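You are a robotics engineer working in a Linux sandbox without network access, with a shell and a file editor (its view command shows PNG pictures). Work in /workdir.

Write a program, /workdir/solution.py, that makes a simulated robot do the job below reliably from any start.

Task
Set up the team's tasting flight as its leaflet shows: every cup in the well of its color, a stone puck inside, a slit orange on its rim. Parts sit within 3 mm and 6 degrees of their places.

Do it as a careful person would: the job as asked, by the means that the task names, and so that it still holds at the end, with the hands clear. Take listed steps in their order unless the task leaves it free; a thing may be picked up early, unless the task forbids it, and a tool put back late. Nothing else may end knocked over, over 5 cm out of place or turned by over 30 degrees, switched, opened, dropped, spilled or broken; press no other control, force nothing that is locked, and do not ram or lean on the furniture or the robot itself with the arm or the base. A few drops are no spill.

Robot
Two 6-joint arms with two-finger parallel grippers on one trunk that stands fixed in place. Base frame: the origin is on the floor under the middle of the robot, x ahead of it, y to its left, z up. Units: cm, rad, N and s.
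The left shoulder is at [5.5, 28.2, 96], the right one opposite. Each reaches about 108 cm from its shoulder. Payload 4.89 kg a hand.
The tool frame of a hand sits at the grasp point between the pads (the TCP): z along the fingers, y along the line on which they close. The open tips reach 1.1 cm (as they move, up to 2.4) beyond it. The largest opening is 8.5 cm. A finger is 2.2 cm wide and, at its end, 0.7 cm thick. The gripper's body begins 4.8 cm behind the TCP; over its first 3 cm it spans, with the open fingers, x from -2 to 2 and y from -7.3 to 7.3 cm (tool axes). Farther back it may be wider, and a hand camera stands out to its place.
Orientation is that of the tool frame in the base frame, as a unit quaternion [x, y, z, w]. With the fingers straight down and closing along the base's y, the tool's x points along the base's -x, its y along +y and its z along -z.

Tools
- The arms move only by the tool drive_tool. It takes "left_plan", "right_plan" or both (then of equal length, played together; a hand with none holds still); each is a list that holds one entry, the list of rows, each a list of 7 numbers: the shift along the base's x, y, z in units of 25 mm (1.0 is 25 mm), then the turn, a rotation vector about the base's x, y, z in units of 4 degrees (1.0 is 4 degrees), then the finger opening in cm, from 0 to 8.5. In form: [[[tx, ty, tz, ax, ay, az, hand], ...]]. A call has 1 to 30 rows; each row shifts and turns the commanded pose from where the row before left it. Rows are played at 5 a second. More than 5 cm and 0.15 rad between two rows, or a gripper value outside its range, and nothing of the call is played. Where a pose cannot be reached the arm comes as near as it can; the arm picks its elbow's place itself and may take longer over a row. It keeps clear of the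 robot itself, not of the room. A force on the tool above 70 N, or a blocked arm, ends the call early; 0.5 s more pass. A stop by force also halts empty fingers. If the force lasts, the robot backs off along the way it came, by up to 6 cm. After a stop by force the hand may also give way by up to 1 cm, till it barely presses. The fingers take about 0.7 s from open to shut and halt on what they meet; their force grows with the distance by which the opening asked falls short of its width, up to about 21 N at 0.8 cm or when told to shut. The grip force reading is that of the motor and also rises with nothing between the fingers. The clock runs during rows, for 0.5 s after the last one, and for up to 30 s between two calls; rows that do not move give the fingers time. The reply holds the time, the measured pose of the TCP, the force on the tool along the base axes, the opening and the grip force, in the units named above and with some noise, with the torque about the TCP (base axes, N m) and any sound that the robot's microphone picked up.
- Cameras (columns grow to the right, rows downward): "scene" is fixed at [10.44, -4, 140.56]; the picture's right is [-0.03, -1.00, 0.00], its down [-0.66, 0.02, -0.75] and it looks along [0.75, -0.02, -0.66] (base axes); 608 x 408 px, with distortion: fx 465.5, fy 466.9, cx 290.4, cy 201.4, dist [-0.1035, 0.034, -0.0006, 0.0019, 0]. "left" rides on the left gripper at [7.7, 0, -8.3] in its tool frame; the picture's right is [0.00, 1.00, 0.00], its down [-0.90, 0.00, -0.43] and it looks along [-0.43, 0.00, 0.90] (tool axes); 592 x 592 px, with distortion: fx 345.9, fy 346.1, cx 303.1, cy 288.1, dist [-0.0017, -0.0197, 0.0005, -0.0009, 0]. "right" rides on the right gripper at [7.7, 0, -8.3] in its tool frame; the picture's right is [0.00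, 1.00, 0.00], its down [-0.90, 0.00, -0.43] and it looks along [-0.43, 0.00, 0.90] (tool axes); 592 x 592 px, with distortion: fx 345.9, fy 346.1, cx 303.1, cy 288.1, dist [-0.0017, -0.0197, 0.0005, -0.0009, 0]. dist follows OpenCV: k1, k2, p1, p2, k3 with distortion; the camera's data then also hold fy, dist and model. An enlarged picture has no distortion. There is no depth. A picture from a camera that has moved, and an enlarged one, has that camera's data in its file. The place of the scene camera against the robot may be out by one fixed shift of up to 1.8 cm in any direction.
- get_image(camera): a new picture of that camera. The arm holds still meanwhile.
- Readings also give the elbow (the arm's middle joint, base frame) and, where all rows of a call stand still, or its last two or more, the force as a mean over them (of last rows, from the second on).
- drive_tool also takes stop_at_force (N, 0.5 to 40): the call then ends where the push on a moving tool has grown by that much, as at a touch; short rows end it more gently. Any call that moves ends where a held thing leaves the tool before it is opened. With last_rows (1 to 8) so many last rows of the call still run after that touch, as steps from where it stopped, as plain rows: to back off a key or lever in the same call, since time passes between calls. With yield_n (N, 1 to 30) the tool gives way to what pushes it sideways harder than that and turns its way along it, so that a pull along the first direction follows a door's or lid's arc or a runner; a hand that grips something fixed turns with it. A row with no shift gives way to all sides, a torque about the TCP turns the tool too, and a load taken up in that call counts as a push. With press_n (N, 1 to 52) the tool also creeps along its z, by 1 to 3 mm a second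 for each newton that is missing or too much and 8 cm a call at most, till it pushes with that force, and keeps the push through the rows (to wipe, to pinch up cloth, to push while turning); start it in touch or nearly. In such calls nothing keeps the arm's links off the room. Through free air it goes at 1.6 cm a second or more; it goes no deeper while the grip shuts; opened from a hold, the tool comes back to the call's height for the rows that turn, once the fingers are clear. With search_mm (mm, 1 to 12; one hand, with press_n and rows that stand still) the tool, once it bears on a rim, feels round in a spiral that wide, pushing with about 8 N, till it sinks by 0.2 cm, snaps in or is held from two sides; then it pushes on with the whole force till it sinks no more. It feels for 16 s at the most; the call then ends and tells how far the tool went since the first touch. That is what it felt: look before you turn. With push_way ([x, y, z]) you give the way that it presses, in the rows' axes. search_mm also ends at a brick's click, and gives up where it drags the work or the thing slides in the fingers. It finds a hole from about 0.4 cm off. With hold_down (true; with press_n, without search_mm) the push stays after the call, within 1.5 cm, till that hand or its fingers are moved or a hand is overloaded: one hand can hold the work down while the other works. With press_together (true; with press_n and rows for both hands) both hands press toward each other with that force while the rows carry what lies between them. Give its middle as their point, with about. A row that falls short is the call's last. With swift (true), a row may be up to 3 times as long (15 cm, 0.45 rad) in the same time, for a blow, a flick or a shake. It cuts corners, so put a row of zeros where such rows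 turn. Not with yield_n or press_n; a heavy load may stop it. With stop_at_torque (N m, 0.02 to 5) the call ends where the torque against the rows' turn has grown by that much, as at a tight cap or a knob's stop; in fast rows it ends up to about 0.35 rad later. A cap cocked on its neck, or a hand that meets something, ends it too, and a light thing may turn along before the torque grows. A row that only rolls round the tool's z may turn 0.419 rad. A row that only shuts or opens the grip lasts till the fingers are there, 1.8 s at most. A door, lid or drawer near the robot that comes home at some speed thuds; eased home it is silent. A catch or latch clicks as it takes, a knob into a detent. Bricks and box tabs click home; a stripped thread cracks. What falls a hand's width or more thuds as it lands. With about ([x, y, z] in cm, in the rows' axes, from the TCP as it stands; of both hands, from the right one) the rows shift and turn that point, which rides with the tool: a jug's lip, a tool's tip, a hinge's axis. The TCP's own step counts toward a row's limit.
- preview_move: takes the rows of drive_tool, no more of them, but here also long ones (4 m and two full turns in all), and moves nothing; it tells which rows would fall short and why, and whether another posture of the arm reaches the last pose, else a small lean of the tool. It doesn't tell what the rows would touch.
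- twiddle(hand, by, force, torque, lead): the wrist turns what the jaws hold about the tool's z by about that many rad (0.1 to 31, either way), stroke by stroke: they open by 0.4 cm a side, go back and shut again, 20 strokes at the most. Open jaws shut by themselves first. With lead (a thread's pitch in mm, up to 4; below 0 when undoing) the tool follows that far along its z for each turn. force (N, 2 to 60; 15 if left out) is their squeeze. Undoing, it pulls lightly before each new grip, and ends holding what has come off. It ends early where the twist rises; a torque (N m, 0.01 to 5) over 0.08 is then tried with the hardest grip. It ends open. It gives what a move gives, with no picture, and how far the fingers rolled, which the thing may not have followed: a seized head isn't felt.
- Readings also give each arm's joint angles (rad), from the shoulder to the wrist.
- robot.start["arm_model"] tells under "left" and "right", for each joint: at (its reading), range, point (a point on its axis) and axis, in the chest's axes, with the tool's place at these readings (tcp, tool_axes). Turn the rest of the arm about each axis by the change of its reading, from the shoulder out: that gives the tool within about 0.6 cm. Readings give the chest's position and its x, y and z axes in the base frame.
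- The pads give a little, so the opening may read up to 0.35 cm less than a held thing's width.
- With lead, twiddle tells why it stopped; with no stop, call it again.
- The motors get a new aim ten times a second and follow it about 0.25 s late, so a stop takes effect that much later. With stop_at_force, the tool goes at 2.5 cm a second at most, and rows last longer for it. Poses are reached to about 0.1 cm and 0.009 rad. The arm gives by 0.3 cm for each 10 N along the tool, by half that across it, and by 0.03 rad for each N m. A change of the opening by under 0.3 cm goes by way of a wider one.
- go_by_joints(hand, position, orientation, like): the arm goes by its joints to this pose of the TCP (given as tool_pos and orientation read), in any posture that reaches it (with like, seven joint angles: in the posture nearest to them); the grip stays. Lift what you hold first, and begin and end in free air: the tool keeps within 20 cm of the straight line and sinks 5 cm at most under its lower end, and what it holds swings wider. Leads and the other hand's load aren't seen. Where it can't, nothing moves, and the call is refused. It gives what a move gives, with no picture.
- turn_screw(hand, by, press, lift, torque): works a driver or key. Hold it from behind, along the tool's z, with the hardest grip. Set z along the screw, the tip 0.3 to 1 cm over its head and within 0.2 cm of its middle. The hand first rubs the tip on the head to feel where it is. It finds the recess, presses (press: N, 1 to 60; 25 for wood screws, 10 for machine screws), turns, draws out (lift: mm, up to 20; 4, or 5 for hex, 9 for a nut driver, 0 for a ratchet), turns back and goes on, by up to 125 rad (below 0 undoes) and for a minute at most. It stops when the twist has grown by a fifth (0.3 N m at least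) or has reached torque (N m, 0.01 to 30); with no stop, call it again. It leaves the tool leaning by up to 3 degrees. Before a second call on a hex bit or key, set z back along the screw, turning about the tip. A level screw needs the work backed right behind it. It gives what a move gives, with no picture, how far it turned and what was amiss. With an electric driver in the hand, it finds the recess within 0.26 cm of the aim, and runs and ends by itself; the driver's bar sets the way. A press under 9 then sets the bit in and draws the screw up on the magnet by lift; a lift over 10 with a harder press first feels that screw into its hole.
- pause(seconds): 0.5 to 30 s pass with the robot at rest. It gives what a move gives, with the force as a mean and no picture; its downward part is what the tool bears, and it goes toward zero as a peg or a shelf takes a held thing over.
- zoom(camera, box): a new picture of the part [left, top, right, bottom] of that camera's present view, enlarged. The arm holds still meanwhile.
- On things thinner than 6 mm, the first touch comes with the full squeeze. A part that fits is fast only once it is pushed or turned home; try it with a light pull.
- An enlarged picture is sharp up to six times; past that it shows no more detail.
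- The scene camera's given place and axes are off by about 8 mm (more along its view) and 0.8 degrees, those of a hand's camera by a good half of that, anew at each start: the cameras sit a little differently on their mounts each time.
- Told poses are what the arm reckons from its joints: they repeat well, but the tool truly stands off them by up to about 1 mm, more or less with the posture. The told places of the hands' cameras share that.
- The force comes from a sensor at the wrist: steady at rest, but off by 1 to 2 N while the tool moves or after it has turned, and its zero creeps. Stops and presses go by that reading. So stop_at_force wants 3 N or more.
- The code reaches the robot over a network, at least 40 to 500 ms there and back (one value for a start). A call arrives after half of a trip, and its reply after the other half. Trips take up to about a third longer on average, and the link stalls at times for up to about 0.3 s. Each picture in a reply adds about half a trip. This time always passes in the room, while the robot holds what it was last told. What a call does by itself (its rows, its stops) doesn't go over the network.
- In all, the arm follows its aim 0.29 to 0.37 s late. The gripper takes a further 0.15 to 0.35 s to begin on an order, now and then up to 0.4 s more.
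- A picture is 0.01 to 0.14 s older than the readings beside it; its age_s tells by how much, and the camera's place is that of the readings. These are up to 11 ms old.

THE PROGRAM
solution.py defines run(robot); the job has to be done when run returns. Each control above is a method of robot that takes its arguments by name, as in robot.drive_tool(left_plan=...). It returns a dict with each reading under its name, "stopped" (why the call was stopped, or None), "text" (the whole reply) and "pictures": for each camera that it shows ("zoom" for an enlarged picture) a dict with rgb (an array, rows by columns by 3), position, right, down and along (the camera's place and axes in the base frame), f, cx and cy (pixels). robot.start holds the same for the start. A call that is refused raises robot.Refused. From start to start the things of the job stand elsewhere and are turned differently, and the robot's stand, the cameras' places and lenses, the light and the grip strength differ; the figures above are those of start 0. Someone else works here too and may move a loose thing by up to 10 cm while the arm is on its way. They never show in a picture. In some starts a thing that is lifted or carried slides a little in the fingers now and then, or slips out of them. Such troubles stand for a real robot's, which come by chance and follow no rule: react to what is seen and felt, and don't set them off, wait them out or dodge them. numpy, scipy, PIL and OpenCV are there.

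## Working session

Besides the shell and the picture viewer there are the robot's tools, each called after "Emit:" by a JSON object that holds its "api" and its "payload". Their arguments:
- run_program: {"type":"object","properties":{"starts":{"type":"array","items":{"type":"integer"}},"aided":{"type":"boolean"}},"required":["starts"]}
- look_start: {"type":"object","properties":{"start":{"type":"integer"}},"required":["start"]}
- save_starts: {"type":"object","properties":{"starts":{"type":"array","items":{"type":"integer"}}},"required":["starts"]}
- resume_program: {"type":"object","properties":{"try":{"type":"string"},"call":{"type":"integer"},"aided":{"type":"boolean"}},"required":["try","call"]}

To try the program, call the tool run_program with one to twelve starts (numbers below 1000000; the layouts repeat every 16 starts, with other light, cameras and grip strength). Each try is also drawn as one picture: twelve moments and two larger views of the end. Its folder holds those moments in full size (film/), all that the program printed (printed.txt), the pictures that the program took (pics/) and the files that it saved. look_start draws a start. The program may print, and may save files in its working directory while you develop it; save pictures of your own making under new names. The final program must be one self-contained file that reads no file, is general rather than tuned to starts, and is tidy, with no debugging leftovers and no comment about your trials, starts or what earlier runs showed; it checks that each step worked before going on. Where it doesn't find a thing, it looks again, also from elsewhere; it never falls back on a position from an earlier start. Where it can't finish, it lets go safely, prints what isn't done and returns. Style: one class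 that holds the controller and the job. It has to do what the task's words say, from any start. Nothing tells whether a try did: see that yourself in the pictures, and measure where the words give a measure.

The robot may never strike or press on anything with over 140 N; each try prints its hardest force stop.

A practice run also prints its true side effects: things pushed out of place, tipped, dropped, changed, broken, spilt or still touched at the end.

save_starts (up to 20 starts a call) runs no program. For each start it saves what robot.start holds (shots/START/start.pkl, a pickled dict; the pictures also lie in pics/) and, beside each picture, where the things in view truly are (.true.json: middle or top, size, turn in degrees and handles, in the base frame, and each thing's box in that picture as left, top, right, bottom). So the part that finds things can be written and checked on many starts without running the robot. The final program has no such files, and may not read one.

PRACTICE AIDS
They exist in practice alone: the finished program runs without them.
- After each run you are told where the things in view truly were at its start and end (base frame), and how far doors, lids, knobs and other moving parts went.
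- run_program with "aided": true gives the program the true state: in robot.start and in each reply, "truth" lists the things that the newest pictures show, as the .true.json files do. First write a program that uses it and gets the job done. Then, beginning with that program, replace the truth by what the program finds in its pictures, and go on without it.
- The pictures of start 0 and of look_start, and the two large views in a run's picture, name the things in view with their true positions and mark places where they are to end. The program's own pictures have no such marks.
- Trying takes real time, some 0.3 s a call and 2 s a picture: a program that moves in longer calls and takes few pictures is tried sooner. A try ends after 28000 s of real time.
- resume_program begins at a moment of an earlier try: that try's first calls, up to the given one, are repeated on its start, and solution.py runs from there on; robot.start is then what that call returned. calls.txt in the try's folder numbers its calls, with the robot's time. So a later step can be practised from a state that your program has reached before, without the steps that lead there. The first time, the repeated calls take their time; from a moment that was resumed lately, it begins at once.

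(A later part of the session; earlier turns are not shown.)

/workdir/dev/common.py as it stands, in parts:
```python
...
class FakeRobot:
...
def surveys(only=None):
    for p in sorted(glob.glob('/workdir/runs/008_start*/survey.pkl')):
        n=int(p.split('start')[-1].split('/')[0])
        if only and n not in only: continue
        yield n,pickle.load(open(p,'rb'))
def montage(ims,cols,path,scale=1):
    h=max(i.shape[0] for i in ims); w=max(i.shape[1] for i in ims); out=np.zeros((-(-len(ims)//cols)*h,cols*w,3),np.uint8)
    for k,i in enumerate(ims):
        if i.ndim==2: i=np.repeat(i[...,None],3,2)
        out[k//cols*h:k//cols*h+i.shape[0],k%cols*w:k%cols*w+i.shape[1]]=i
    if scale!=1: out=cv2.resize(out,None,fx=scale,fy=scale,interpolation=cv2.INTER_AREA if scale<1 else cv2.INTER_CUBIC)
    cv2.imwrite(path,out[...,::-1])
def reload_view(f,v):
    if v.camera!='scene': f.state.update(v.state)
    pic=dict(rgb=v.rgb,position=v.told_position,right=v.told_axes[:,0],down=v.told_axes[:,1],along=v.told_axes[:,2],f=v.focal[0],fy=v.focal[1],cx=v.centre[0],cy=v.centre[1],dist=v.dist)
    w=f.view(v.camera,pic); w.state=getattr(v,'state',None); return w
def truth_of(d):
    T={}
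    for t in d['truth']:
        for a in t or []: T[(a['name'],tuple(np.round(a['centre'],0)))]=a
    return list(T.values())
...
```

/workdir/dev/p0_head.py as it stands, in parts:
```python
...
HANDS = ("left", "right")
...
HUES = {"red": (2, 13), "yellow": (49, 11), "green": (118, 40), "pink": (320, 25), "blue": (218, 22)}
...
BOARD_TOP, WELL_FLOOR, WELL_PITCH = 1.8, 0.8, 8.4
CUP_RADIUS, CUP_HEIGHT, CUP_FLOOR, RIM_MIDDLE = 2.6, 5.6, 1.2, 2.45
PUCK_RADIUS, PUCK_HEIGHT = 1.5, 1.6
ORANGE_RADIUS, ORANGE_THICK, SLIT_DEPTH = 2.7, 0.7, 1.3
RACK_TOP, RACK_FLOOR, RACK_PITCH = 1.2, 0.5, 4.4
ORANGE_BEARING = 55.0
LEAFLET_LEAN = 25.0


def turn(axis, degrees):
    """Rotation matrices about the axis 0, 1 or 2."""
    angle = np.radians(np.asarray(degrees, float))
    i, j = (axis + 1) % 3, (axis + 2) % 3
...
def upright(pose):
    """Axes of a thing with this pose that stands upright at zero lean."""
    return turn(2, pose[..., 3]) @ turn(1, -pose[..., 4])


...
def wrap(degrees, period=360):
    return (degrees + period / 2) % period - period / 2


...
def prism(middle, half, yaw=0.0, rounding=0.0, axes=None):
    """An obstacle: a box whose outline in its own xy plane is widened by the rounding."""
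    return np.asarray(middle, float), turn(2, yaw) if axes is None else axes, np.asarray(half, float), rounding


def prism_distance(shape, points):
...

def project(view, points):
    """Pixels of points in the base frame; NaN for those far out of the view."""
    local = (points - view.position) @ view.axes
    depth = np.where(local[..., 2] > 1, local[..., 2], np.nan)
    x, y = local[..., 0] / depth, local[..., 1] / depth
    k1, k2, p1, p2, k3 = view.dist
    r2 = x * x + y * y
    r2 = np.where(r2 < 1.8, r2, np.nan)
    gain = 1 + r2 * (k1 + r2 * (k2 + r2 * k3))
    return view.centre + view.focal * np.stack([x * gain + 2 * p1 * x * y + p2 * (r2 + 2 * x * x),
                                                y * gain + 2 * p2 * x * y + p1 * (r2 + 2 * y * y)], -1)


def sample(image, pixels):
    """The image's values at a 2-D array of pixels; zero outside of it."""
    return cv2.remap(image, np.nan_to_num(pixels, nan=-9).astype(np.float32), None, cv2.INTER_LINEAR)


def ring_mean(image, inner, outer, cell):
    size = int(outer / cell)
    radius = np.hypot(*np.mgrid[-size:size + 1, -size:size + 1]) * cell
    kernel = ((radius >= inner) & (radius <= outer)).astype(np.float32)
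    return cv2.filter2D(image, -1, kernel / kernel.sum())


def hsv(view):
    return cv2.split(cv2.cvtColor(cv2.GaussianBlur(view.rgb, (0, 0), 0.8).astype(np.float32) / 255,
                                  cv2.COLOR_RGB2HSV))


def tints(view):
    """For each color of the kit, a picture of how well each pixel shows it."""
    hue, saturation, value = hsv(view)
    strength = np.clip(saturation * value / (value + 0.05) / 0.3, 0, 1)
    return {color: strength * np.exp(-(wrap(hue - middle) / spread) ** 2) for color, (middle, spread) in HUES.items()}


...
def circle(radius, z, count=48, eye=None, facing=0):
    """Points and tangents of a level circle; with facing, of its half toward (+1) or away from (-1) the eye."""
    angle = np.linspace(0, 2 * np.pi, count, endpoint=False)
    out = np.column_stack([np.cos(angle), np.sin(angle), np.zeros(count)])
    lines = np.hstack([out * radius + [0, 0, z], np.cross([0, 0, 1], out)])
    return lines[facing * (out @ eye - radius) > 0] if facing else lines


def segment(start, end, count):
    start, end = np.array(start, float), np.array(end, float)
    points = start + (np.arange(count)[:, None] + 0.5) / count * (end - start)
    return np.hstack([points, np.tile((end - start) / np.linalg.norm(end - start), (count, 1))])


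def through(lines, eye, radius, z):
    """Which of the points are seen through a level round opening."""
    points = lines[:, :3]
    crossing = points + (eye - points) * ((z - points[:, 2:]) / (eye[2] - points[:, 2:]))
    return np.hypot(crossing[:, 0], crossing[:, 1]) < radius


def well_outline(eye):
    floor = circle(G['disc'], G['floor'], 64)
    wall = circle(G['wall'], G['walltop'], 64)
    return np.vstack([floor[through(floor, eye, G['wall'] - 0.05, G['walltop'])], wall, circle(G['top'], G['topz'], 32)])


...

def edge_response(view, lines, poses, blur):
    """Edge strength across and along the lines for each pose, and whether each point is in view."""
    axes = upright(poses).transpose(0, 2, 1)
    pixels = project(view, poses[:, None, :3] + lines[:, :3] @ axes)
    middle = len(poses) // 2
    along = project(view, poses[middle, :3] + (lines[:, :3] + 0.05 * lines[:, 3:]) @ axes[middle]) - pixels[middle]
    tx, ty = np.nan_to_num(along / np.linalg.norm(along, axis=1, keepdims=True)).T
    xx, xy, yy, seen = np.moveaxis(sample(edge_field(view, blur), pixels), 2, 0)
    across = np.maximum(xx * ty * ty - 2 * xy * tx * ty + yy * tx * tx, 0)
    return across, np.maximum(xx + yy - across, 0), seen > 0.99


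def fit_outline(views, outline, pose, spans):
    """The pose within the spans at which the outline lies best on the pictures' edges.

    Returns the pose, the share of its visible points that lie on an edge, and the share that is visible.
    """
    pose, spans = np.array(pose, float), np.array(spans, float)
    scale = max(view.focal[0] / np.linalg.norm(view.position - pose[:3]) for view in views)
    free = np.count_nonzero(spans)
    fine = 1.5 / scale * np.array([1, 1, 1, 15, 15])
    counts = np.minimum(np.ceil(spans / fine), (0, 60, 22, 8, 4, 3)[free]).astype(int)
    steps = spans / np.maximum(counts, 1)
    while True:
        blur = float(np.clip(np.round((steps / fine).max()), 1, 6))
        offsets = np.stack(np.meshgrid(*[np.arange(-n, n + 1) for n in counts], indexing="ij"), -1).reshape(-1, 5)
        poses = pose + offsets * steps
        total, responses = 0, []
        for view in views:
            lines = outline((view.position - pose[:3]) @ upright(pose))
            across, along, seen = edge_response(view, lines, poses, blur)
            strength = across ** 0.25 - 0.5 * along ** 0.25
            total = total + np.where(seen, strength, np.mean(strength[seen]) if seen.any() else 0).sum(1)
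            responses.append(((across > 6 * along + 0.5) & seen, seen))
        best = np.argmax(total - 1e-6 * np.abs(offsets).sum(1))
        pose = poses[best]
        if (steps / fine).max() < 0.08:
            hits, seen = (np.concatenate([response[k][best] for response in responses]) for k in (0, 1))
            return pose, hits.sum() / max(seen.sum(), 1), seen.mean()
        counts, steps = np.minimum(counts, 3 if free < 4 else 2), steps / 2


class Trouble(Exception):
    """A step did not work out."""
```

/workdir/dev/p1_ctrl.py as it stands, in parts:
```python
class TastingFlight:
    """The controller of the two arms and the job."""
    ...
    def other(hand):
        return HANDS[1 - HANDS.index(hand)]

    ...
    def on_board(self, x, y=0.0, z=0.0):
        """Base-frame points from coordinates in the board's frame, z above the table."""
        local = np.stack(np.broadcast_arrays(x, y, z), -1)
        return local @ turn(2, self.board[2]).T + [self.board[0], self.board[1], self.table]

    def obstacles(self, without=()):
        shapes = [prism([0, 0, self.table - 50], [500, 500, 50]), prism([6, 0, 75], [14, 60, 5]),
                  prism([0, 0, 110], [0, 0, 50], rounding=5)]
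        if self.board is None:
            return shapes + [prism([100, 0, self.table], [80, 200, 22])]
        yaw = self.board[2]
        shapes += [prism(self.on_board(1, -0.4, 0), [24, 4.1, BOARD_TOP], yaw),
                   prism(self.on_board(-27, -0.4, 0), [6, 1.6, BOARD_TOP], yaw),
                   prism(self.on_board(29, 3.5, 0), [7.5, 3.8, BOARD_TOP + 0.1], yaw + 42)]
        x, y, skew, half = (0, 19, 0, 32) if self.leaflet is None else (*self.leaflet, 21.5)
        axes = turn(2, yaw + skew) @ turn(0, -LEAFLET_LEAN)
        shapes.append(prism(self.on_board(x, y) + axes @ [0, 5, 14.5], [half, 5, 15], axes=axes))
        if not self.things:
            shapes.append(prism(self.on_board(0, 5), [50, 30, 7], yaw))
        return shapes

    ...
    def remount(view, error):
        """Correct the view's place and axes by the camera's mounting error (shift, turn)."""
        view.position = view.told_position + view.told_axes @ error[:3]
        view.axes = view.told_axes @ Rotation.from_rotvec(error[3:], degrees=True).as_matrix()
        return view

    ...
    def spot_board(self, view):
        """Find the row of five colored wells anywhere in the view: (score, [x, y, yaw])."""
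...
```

View /workdir/pics/a.png

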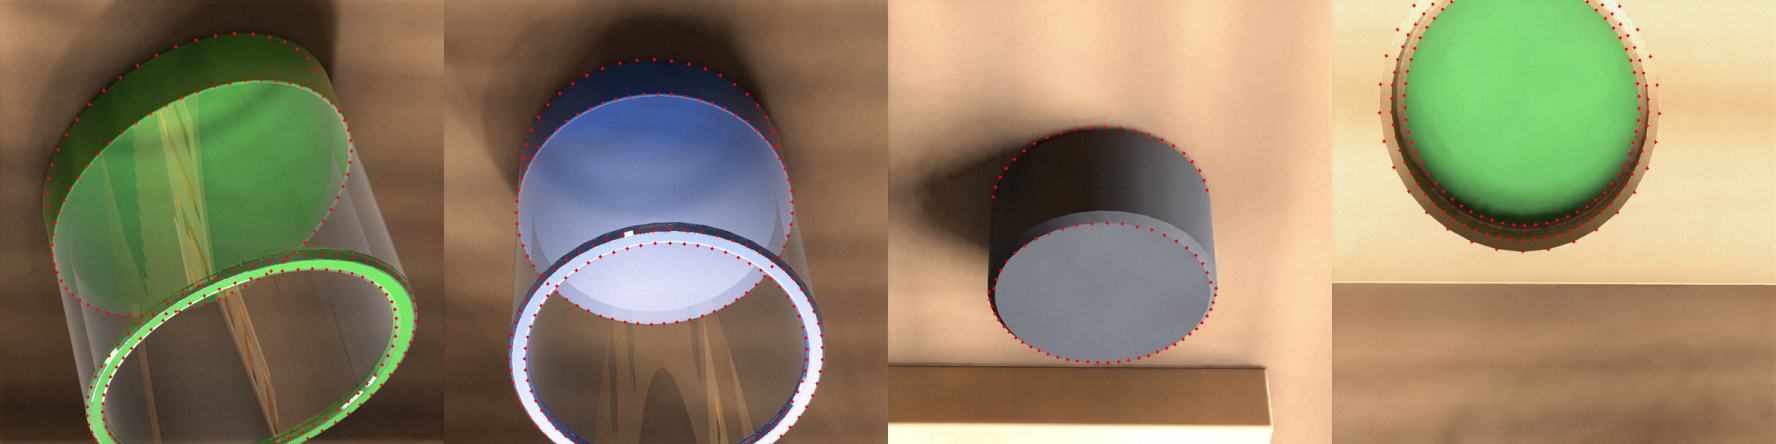

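```bash
cd /workdir
python3 - <<'E'
s=open('dev/p0_head.py').read()
a=s.index("def well_outline"); b=s.index("def edge_response")
s=s[:a]+'''def shifted(lines, x, y=0.0):
    return lines + [x, y, 0, 0, 0, 0]


def well_outline(eye):
    floor = circle(2.6, WELL_FLOOR, 64)
    return np.vstack([floor[through(floor, eye, 2.72, 1.6)], circle(2.77, 1.6, 64), circle(2.98, BOARD_TOP, 32)])


def puck_outline(eye):
    return np.vstack([circle(1.48, PUCK_HEIGHT - 0.05, 64, eye, -1), circle(1.42, PUCK_HEIGHT, 48, eye, 1),
                      circle(1.48, 0.05, 48, eye, 1)])


def rim_outline(eye):
    return np.vstack([circle(2.61, CUP_HEIGHT, 64), circle(2.33, CUP_HEIGHT, 64),
                      circle(2.61, CUP_HEIGHT - 0.25, 64, eye, 1), circle(2.33, CUP_HEIGHT - 0.25, 32, eye, -1)])


def cup_outline(eye):
    return np.vstack([rim_outline(eye), circle(CUP_RADIUS, CUP_FLOOR, 64), circle(2.55, 0.03, 48, eye, 1)])


def orange_outline(eye, sunk=0.0):
    """The rind's two edges, and its ends as seen from the eye; the lowest `sunk` cm are hidden."""
    low = np.arcsin(sunk / ORANGE_RADIUS)
    toward = np.arctan2(eye[2], eye[0])
    spread = np.arccos(ORANGE_RADIUS / np.hypot(eye[0], eye[2]))
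    first, last = max(low, toward - spread), min(np.pi - low, toward + spread)
    lines = []
    for y in (-ORANGE_THICK / 2, ORANGE_THICK / 2):
        angle = np.linspace(*((low, np.pi - low) if eye[1] / y > 1 else (first, last)), 40)
        out = np.column_stack([np.cos(angle), np.zeros(40), np.sin(angle)])
        lines.append(np.hstack([out * ORANGE_RADIUS + [0, y, 0], np.cross([0, 1, 0], out)]))
    for angle in (first, last):
        x, z = ORANGE_RADIUS * np.cos(angle), ORANGE_RADIUS * np.sin(angle)
        lines.append(segment([x, -0.3, z], [x, 0.3, z], 16))
    return np.vstack(lines)


def racked_outline(eye):
    return orange_outline(eye, RACK_TOP - RACK_FLOOR)


def rack_outline(eye):
    """The rack's top, with its x along the slots, and the ends of the slots."""
    corners = [(x, y, RACK_TOP) for x, y in ((-3.5, -11.5), (3.5, -11.5), (3.5, 11.5), (-3.5, 11.5))]
    lines = [segment(corners[k - 1], corners[k], 30 if k % 2 else 60) for k in range(4)]
    for y in (np.arange(5) - 2) * RACK_PITCH:
        side = y + np.sign(eye[1] - y) * 0.4
        lines.append(segment([-2.6, side, RACK_TOP], [2.6, side, RACK_TOP], 10))
    return np.vstack(lines)


'''+s[b:]
s=s.replace("CUP_FLOOR, RIM_MIDDLE = 2.6, 5.6, 1.2, 2.45","CUP_FLOOR, RIM_MIDDLE = 2.6, 5.6, 1.4, 2.475")
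s=s.replace('''        poses = pose + offsets * steps
''','''        poses = offsets * steps
        poses[:, :3] = poses[:, :3] @ turn(2, pose[3]).T
        poses += pose
''').replace("The pose within the spans at which","The pose within the spans (along its own yaw's axes) at which")
s=s.replace('''def hsv(view):''','''def peaks(image, count, apart):
    """The (row, column, value) of the highest spots, at least `apart` cells from each other."""
    image, found = image.copy(), []
    for _ in range(count):
        row, column = np.unravel_index(image.argmax(), image.shape)
        found.append((row, column, image[row, column]))
        cv2.circle(image, (int(column), int(row)), int(apart), -9, -1)
    return found


def best_stamp(image, stamp, size, cell, angles):
    """Where the weights stamp(x, y) answer best to the image: (answer, row, column, angle)."""
    ys, xs = np.mgrid[-size:size + cell / 2:cell, -size:size + cell / 2:cell]
    answers = []
    for angle in angles:
        (c, s), _ = turn(2, -angle)[:2, :2]
        kernel = stamp(c * xs + s * ys, c * ys - s * xs).astype(np.float32)
        answer = cv2.filter2D(image, -1, kernel / kernel[kernel > 0].sum(), borderType=cv2.BORDER_CONSTANT)
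        row, column, value = peaks(answer, 1, 1)[0]
        answers.append((value, row, column, angle))
    return max(answers)


def hsv(view):''')
s=s.replace('''class Trouble(Exception):''','''def warmth(view):
    """How much redder than blue each pixel is: high on wood, highest on oranges, near zero on stone and paper."""
    red, green, blue = cv2.split(cv2.GaussianBlur(view.rgb, (0, 0), 0.8).astype(np.float32))
    return (red - blue) / (red + blue + 12)


class Trouble(Exception):''')
open('dev/p0_head.py','w').write(s)
E
cat > dev/p2_see.py <<'E'
    def calibrate(self, views):
        """Fit the mounting error of one camera, and the board's pose, to the wells in its views."""
        camera = views[0].camera
        steps = (np.arange(5) - 2) * WELL_PITCH
        by_hand = camera in HANDS
        score, board = max((self.spot_board(view) for view in views[:2]), key=lambda found: found[0])
        if score < 2.7:
            raise Trouble(f"the {camera} camera does not see the board")
        doubt = [0.6] * 6 + [99] * 3 if by_hand else [1.5] * 6 + [0.01] * 3
        guess = np.concatenate([np.zeros(6), board if by_hand else self.board])

        def wells(pose, z):
            return np.array([*pose[:2], self.table + z]) + steps[:, None] * turn(2, pose[2])[:, 0]

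        def misfit(x):
            places = wells(x[6:], 1.2)
            errors = [(project(self.remount(view, x[:6]), places[k]) - pixel) / view.focal[0]
                      * np.linalg.norm(view.position - places[k]) / 0.05 for view, k, pixel in sightings]
            return np.concatenate(errors + [(x - guess) / doubt])

        solution = np.concatenate([np.zeros(6), board])
        for span in (1.6, 0.4):
            sightings = []
            for view, (k, well) in itertools.product(views, enumerate(wells(solution[6:], 0))):
                pose, share, seen = fit_outline([self.remount(view, solution[:6])], well_outline,
                                                [*well, 0, 0], [span, span, 0, 0, 0])
                if seen > 0.85 and share > 0.6:
                    sightings.append((view, k, project(view, pose[:3] + [0, 0, 1.2])))
            if len(sightings) < 2 * len(views):
                raise Trouble(f"the {camera} camera sees too few wells")
            solution = least_squares(misfit, solution, loss="soft_l1", f_scale=1.5).x
        self.mount[camera], self.board = solution[:6], solution[6:]
        for view in views:
            self.remount(view, solution[:6])

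    def from_above(self, views, pictures, z):
        """The mean of one picture per view on the map of the table, and where any view saw the map."""
        points = self.on_board(MAP_X, MAP_Y[:, None], z)
        total = weight = 0
        for view, picture in zip(views, pictures):
            pixels = project(view, points)
            seen = (sample(view.clear, pixels) > 0.99) * np.float32(1 if view.camera in HANDS else 0.3)
            total, weight = total + seen * sample(picture, pixels), weight + seen
        return total / np.maximum(weight, 1e-6), weight > 0

    def map_point(self, row, column):
        return self.on_board(MAP_X[column], MAP_Y[row])

    def confirm(self, views, outline, pose, spans):
        """Fit the outline in those views that show most of it: (pose, share of it on edges)."""
        pose = np.array(pose, float)
        showing = [view for view in views if edge_response(
            view, outline((view.position - pose[:3]) @ upright(pose)), pose[None], 1.0)[2].mean() > 0.6]
        showing.sort(key=lambda view: np.linalg.norm(view.position - pose[:3]))
        showing = [view for view in showing if view.camera in HANDS][:3] or showing[:1]
        if not showing:
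            return pose, 0.0
        return fit_outline(showing, outline, pose, spans)[:2]

    def find_cup(self, views, color):
        """The pose of the cup of this color where it stands on the table, or None."""
        flat, _ = self.from_above(views, [tints(view)[color] for view in views], CUP_FLOOR)
        answer = ring_mean(flat, 0, 2.4, MAP_CELL) - 0.5 * ring_mean(flat, 3.4, 4.4, MAP_CELL)
        answer[ON_BOARD] = 0
        found = [self.confirm(views, cup_outline, [*self.map_point(row, column), 0, 0], [2, 2, 0, 0, 0])
                 for row, column, value in peaks(answer, 3, 4 / MAP_CELL) if value > 0.12]
        pose, share = max(found, key=lambda one: one[1], default=(None, 0))
        self.log('cup', color, [round(float(x[1]), 2) for x in found])
        return pose if share > 0.6 else None

    def find_pucks(self, views):
        """The poses of the pucks that lie on the table."""
        flat, seen = self.from_above(views, [np.abs(warmth(view)) * 0 + warmth(view) for view in views], PUCK_HEIGHT)
        wood = np.median(flat[seen & ~ON_BOARD & (np.abs(MAP_Y) < 15)[:, None]])
        grey = np.clip((wood - flat) / 0.25, 0, 1) * seen
        answer = ring_mean(grey, 0, 1.3, MAP_CELL) - ring_mean(grey, 2.2, 3.0, MAP_CELL)
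        answer[ON_BOARD] = 0
        found = [(*self.confirm(views, puck_outline, [*self.map_point(row, column), 0, 0], [1, 1, 0, 0, 0]), value)
                 for row, column, value in peaks(answer, 10, 2.5 / MAP_CELL) if value > 0.3]
        found = [one for one in found if not any(
            thing.kind == "cup" and np.linalg.norm(thing.pose[:2] - one[0][:2]) < 3.5 for thing in self.things)]
        self.log('pucks', [(round(float(x[1]), 2), round(float(x[2]), 2)) for x in found])
        found.sort(key=lambda one: -one[1] - one[2])
        return [pose for pose, share, _ in found if share > 0.7]

    def find_rack(self, views):
        """The pose of the rack, by the comb of oranges in it and by its pale top, or None."""
        light, seen = self.from_above(views, [np.log(hsv(view)[2] + 0.05) for view in views], RACK_TOP)
        warm, _ = self.from_above(views, [warmth(view) for view in views], RACK_TOP + 0.8)
        free = seen & ~ON_BOARD
        pale = np.clip(light - np.median(light[free & (np.abs(MAP_Y) < 15)[:, None]]), -0.3, 0.6) * free

        def stamp(x, y):
            beyond = np.maximum(np.abs(x) - 3.5, np.abs(y) - 11.5)
            return (beyond < 0) * 1.0 - (beyond > 0) * (beyond < 2) * 1.15

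        value, row, column, angle = best_stamp(pale, stamp, 15, MAP_CELL, range(0, 180, 3))
        pose, share = self.confirm(views, rack_outline, [*self.map_point(row, column), self.board[2] + angle, 0],
                                   [1.5, 1.5, 0, 6, 0])
        self.log('rack', value, share)
        return pose if share > 0.6 else None

    def find_leaflet(self, views):
        """The leaflet's lower edge in the board's frame as (x, y, skew), or None."""
        flat, seen = self.from_above(views, [warmth(view) for view in views], 0)
        wood = np.median(flat[seen & ~ON_BOARD & (np.abs(MAP_Y) < 15)[:, None]])
        paper = (np.clip((wood - flat) / 0.15, 0, 1) - 0.5) * seen * (MAP_Y > 8)[:, None]

        def stamp(x, y):
            return (np.abs(y) < 2) * np.where(np.abs(x) < 21, np.sign(y), -0.5 * (np.abs(x) < 25))

        value, row, column, angle = best_stamp(paper.astype(np.float32), stamp, 26, MAP_CELL, range(-30, 31, 2))
        self.log('leaflet', value)
        return (MAP_X[column], MAP_Y[row], angle) if value > 0.3 else None

    def log(self, *a):
        print(*a)

E
python3 - <<'E'
s=open('/workdir/dev/p0_head.py').read()
s=s.replace('''LEAFLET_LEAN = 25.0
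''','''LEAFLET_LEAN = 25.0

# A map of the table in the board's frame.
MAP_CELL = 0.4
MAP_X, MAP_Y = np.arange(-52, 52, MAP_CELL), np.arange(-24, 42, MAP_CELL)
''')
s=s.replace('''def project(view''','''def board_shapes(place, yaw):
    """The board's tray, handle and blade, given a function that places board coordinates."""
    return [prism(place(1.5, -0.4), [23.5, 4.1, BOARD_TOP], yaw), prism(place(-27, -0.4), [6, 1.6, BOARD_TOP], yaw),
            prism(place(29, 3.5), [7.5, 3.8, BOARD_TOP + 0.1], yaw + 42)]


ON_BOARD = np.min([prism_distance(shape, np.stack(np.broadcast_arrays(MAP_X, MAP_Y[:, None], 0), -1))
                   for shape in board_shapes(lambda x, y: [x, y, 0], 0)], axis=0) < 0.3


def project(view''')
s=s.replace("(c, s), _ = turn(2, -angle)[:2, :2]","c, s = turn(2, angle)[:2, 0]")
open('/workdir/dev/p0_head.py','w').write(s)
s=open('/workdir/dev/p1_ctrl.py').read()
a=s.index("        shapes += [prism(self.on_board(1, -0.4"); b=s.index("        x, y, skew, half")
s=s[:a]+"        shapes += board_shapes(self.on_board, yaw)\n"+s[b:]
open('/workdir/dev/p1_ctrl.py','w').write(s)
E
cat > dev/t5.py <<'E'
from common import *
import time
ims=[]
for n,d in surveys():
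    f=TastingFlight(FakeRobot(d['start'])); T=truth_of(d); t0=time.time(); print('==',n); L=[]
    f.log=lambda *a:L.append(' '.join(map(str,a)))
    V=[reload_view(f,v) for v in d['views']]
    for h in HANDS+('scene',): f.calibrate([v for v in V if v.camera==h])
    def err(p,name): return None if p is None else round(float(min(np.linalg.norm(np.array(t['centre'][:2])-p[:2]) for t in T if name in t['name'])),2)
    E=[]
    for c in HUES:
        p=f.find_cup(V,c); E.append(err(p,c))
        if p is not None: f.things.append(SimpleNamespace(kind='cup',pose=p))
    E.append([err(p,'puck') for p in f.find_pucks(V)])
    r=f.find_rack(V); E.append((err(r,'wheel'),None if r is None else round(float(wrap(r[3]-[t['yaw'] for t in T if 'wheel' in t['name']][0],180)),1)))
    lf=f.find_leaflet(V)
    print('; '.join(L)); print(E,np.round(lf,1),round(time.time()-t0,1))
    if n in(4,15):
        im=np.dstack([f.from_above(V[1:],[v.rgb[...,k].astype(np.float32) for v in V[1:]],BOARD_TOP if n==4 else 0)[0] for k in range(3)]).astype(np.uint8)
        im=cv2.resize(im,None,fx=3,fy=3,interpolation=cv2.INTER_CUBIC)
        c,_=cv2.findContours(cv2.resize(ON_BOARD.astype(np.uint8),None,fx=3,fy=3),cv2.RETR_LIST,cv2.CHAIN_APPROX_NONE); cv2.drawContours(im,c,-1,(255,0,0))
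        P=[(int((lf[0]+s*21*np.cos(np.radians(lf[2]))+52)/.4*3),int((lf[1]+s*21*np.sin(np.radians(lf[2]))+24)/.4*3)) for s in(-1,1)]; cv2.line(im,*P,(0,255,255))
        ims.append(im[::-1])
montage(ims,2,'pics/a.png')
E
python3 dev/t5.py
```

```text
== 10
cup red [0.93, 0.92]; cup yellow [0.98, 0.23, 0.17]; cup green [0.91]; cup pink [0.92]; cup blue [0.96]; pucks [(0.91, 0.99), (0.95, 0.97), (0.89, 0.95), (0.91, 0.91), (0.84, 0.8), (0.19, 0.48), (0.38, 0.44), (0.16, 0.43)]; rack 0.20781723 0.965; leaflet 0.652928
[0.08, 0.08, 0.15, 0.07, 0.05, [0.19, 0.16, 0.13, 0.1, 0.11], (0.04, -0.3)] [ 8.4 26.  -8. ] 6.0
== 11
cup red [0.86, 0.94, 0.94]; cup yellow [0.92, 0.27, 0.07]; cup green [0.93]; cup pink [0.94]; cup blue [0.88]; pucks [(0.88, 0.97), (0.86, 0.94), (0.9, 0.94), (0.93, 0.92), (0.96, 0.92), (0.14, 0.6), (0.11, 0.51), (0.08, 0.5), (0.14, 0.5)]; rack 0.34084907 0.9239373601789709; leaflet 0.9774606
[23.57, 0.08, 0.16, 0.05, 0.05, [0.04, 0.12, 0.03, 0.05, 0.11], (0.14, 0.3)] [-0.4 26.8  0. ] 5.2
== 15
cup red [0.84, 0.52, 0.12]; cup yellow [0.91, 0.26, 0.24]; cup green [0.85]; cup pink [0.93]; cup blue [0.95, 0.19, 0.15]; pucks [(0.89, 0.95), (0.89, 0.93), (0.91, 0.91), (0.92, 0.91), (0.91, 0.83), (0.34, 0.42), (0.29, 0.42)]; rack 0.23530646 0.4664246823956443; leaflet 0.6304763
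[0.05, 0.21, 0.12, 0.1, 0.07, [0.15, 0.04, 0.11, 0.09, 0.14], (None, None)] [-2.  24.4 -2. ] 5.8
== 18
cup red [0.89, 0.9, 0.37]; cup yellow [0.15, 0.7, 0.18]; cup green [0.87]; cup pink [0.9]; cup blue [0.92]; pucks [(0.91, 0.96), (0.89, 0.95), (0.99, 0.91), (0.92, 0.87), (0.94, 0.85), (0.15, 0.71), (0.16, 0.5), (0.19, 0.5), (0.08, 0.47)]; rack 0.27006912 0.29206963249516443; leaflet 0.90367866
[19.56, 0.06, 0.08, 0.04, 0.15, [0.06, 0.09, 0.09, 0.05, 0.04], (None, None)] [ 2.8 24.4 -4. ] 5.2
== 19
cup red [0.94, 0.06, 0.13]; cup yellow [0.83, 0.19]; cup green [0.89]; cup pink [0.89]; cup blue [0.84]; pucks [(0.97, 0.97), (0.88, 0.92), (0.86, 0.91), (0.96, 0.9), (0.8, 0.85), (0.23, 0.43)]; rack 0.40938583 0.95; leaflet 0.6261308
[0.18, 0.17, 0.21, 0.04, 0.19, [0.07, 0.12, 0.02, 0.16, 0.16], (0.16, -0.4)] [ 7.2 25.6 10. ] 5.3
== 21
cup red [0.94, 0.84, 0.84]; cup yellow [0.93, 0.09, 0.14]; cup green [0.94]; cup pink [0.84]; cup blue [0.92]; pucks [(0.95, 0.97), (0.96, 0.93), (0.82, 0.89), (0.94, 0.87), (0.88, 0.8), (0.36, 0.66), (0.36, 0.62), (0.32, 0.6), (0.42, 0.55)]; rack 0.1797771 0.24293785310734464; leaflet 0.6825814
[0.1, 0.04, 0.01, 0.18, 0.07, [0.11, 0.07, 0.03, 0.14, 0.1], (None, None)] [ 0.8 27.6  8. ] 5.5
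== 24
cup red [0.85, 0.95, 0.9]; cup yellow [0.93, 0.28, 0.33]; cup green [0.89]; cup pink [0.95]; cup blue [0.93]; pucks [(0.87, 0.97), (0.89, 0.89), (0.9, 0.89), (0.8, 0.76), (0.91, 0.75), (0.34, 0.7), (0.33, 0.69), (0.29, 0.67), (0.28, 0.61)]; rack 0.20049948 0.5353535353535354; leaflet 0.9182658
[18.92, 0.09, 0.16, 0.03, 0.17, [0.04, 0.1, 0.09, 0.08, 0.17], (None, None)] [-1.6 26.  -4. ] 5.7
== 4
cup red [0.89, 0.16, 0.21]; cup yellow [0.91, 0.11, 0.1]; cup green [0.89, 0.45]; cup pink [0.89]; cup blue [0.9, 0.92]; pucks [(0.86, 0.97), (0.94, 0.92), (0.97, 0.91), (0.92, 0.85), (0.83, 0.77), (0.3, 0.67), (0.14, 0.53), (0.16, 0.51)]; rack 0.30459914 0.26627218934911245; leaflet 0.85270596
[0.08, 0.09, 0.07, 0.05, 0.07, [0.08, 0.06, 0.15, 0.04, 0.12], (None, None)] [ 2.8 24.8  0. ] 5.1
```

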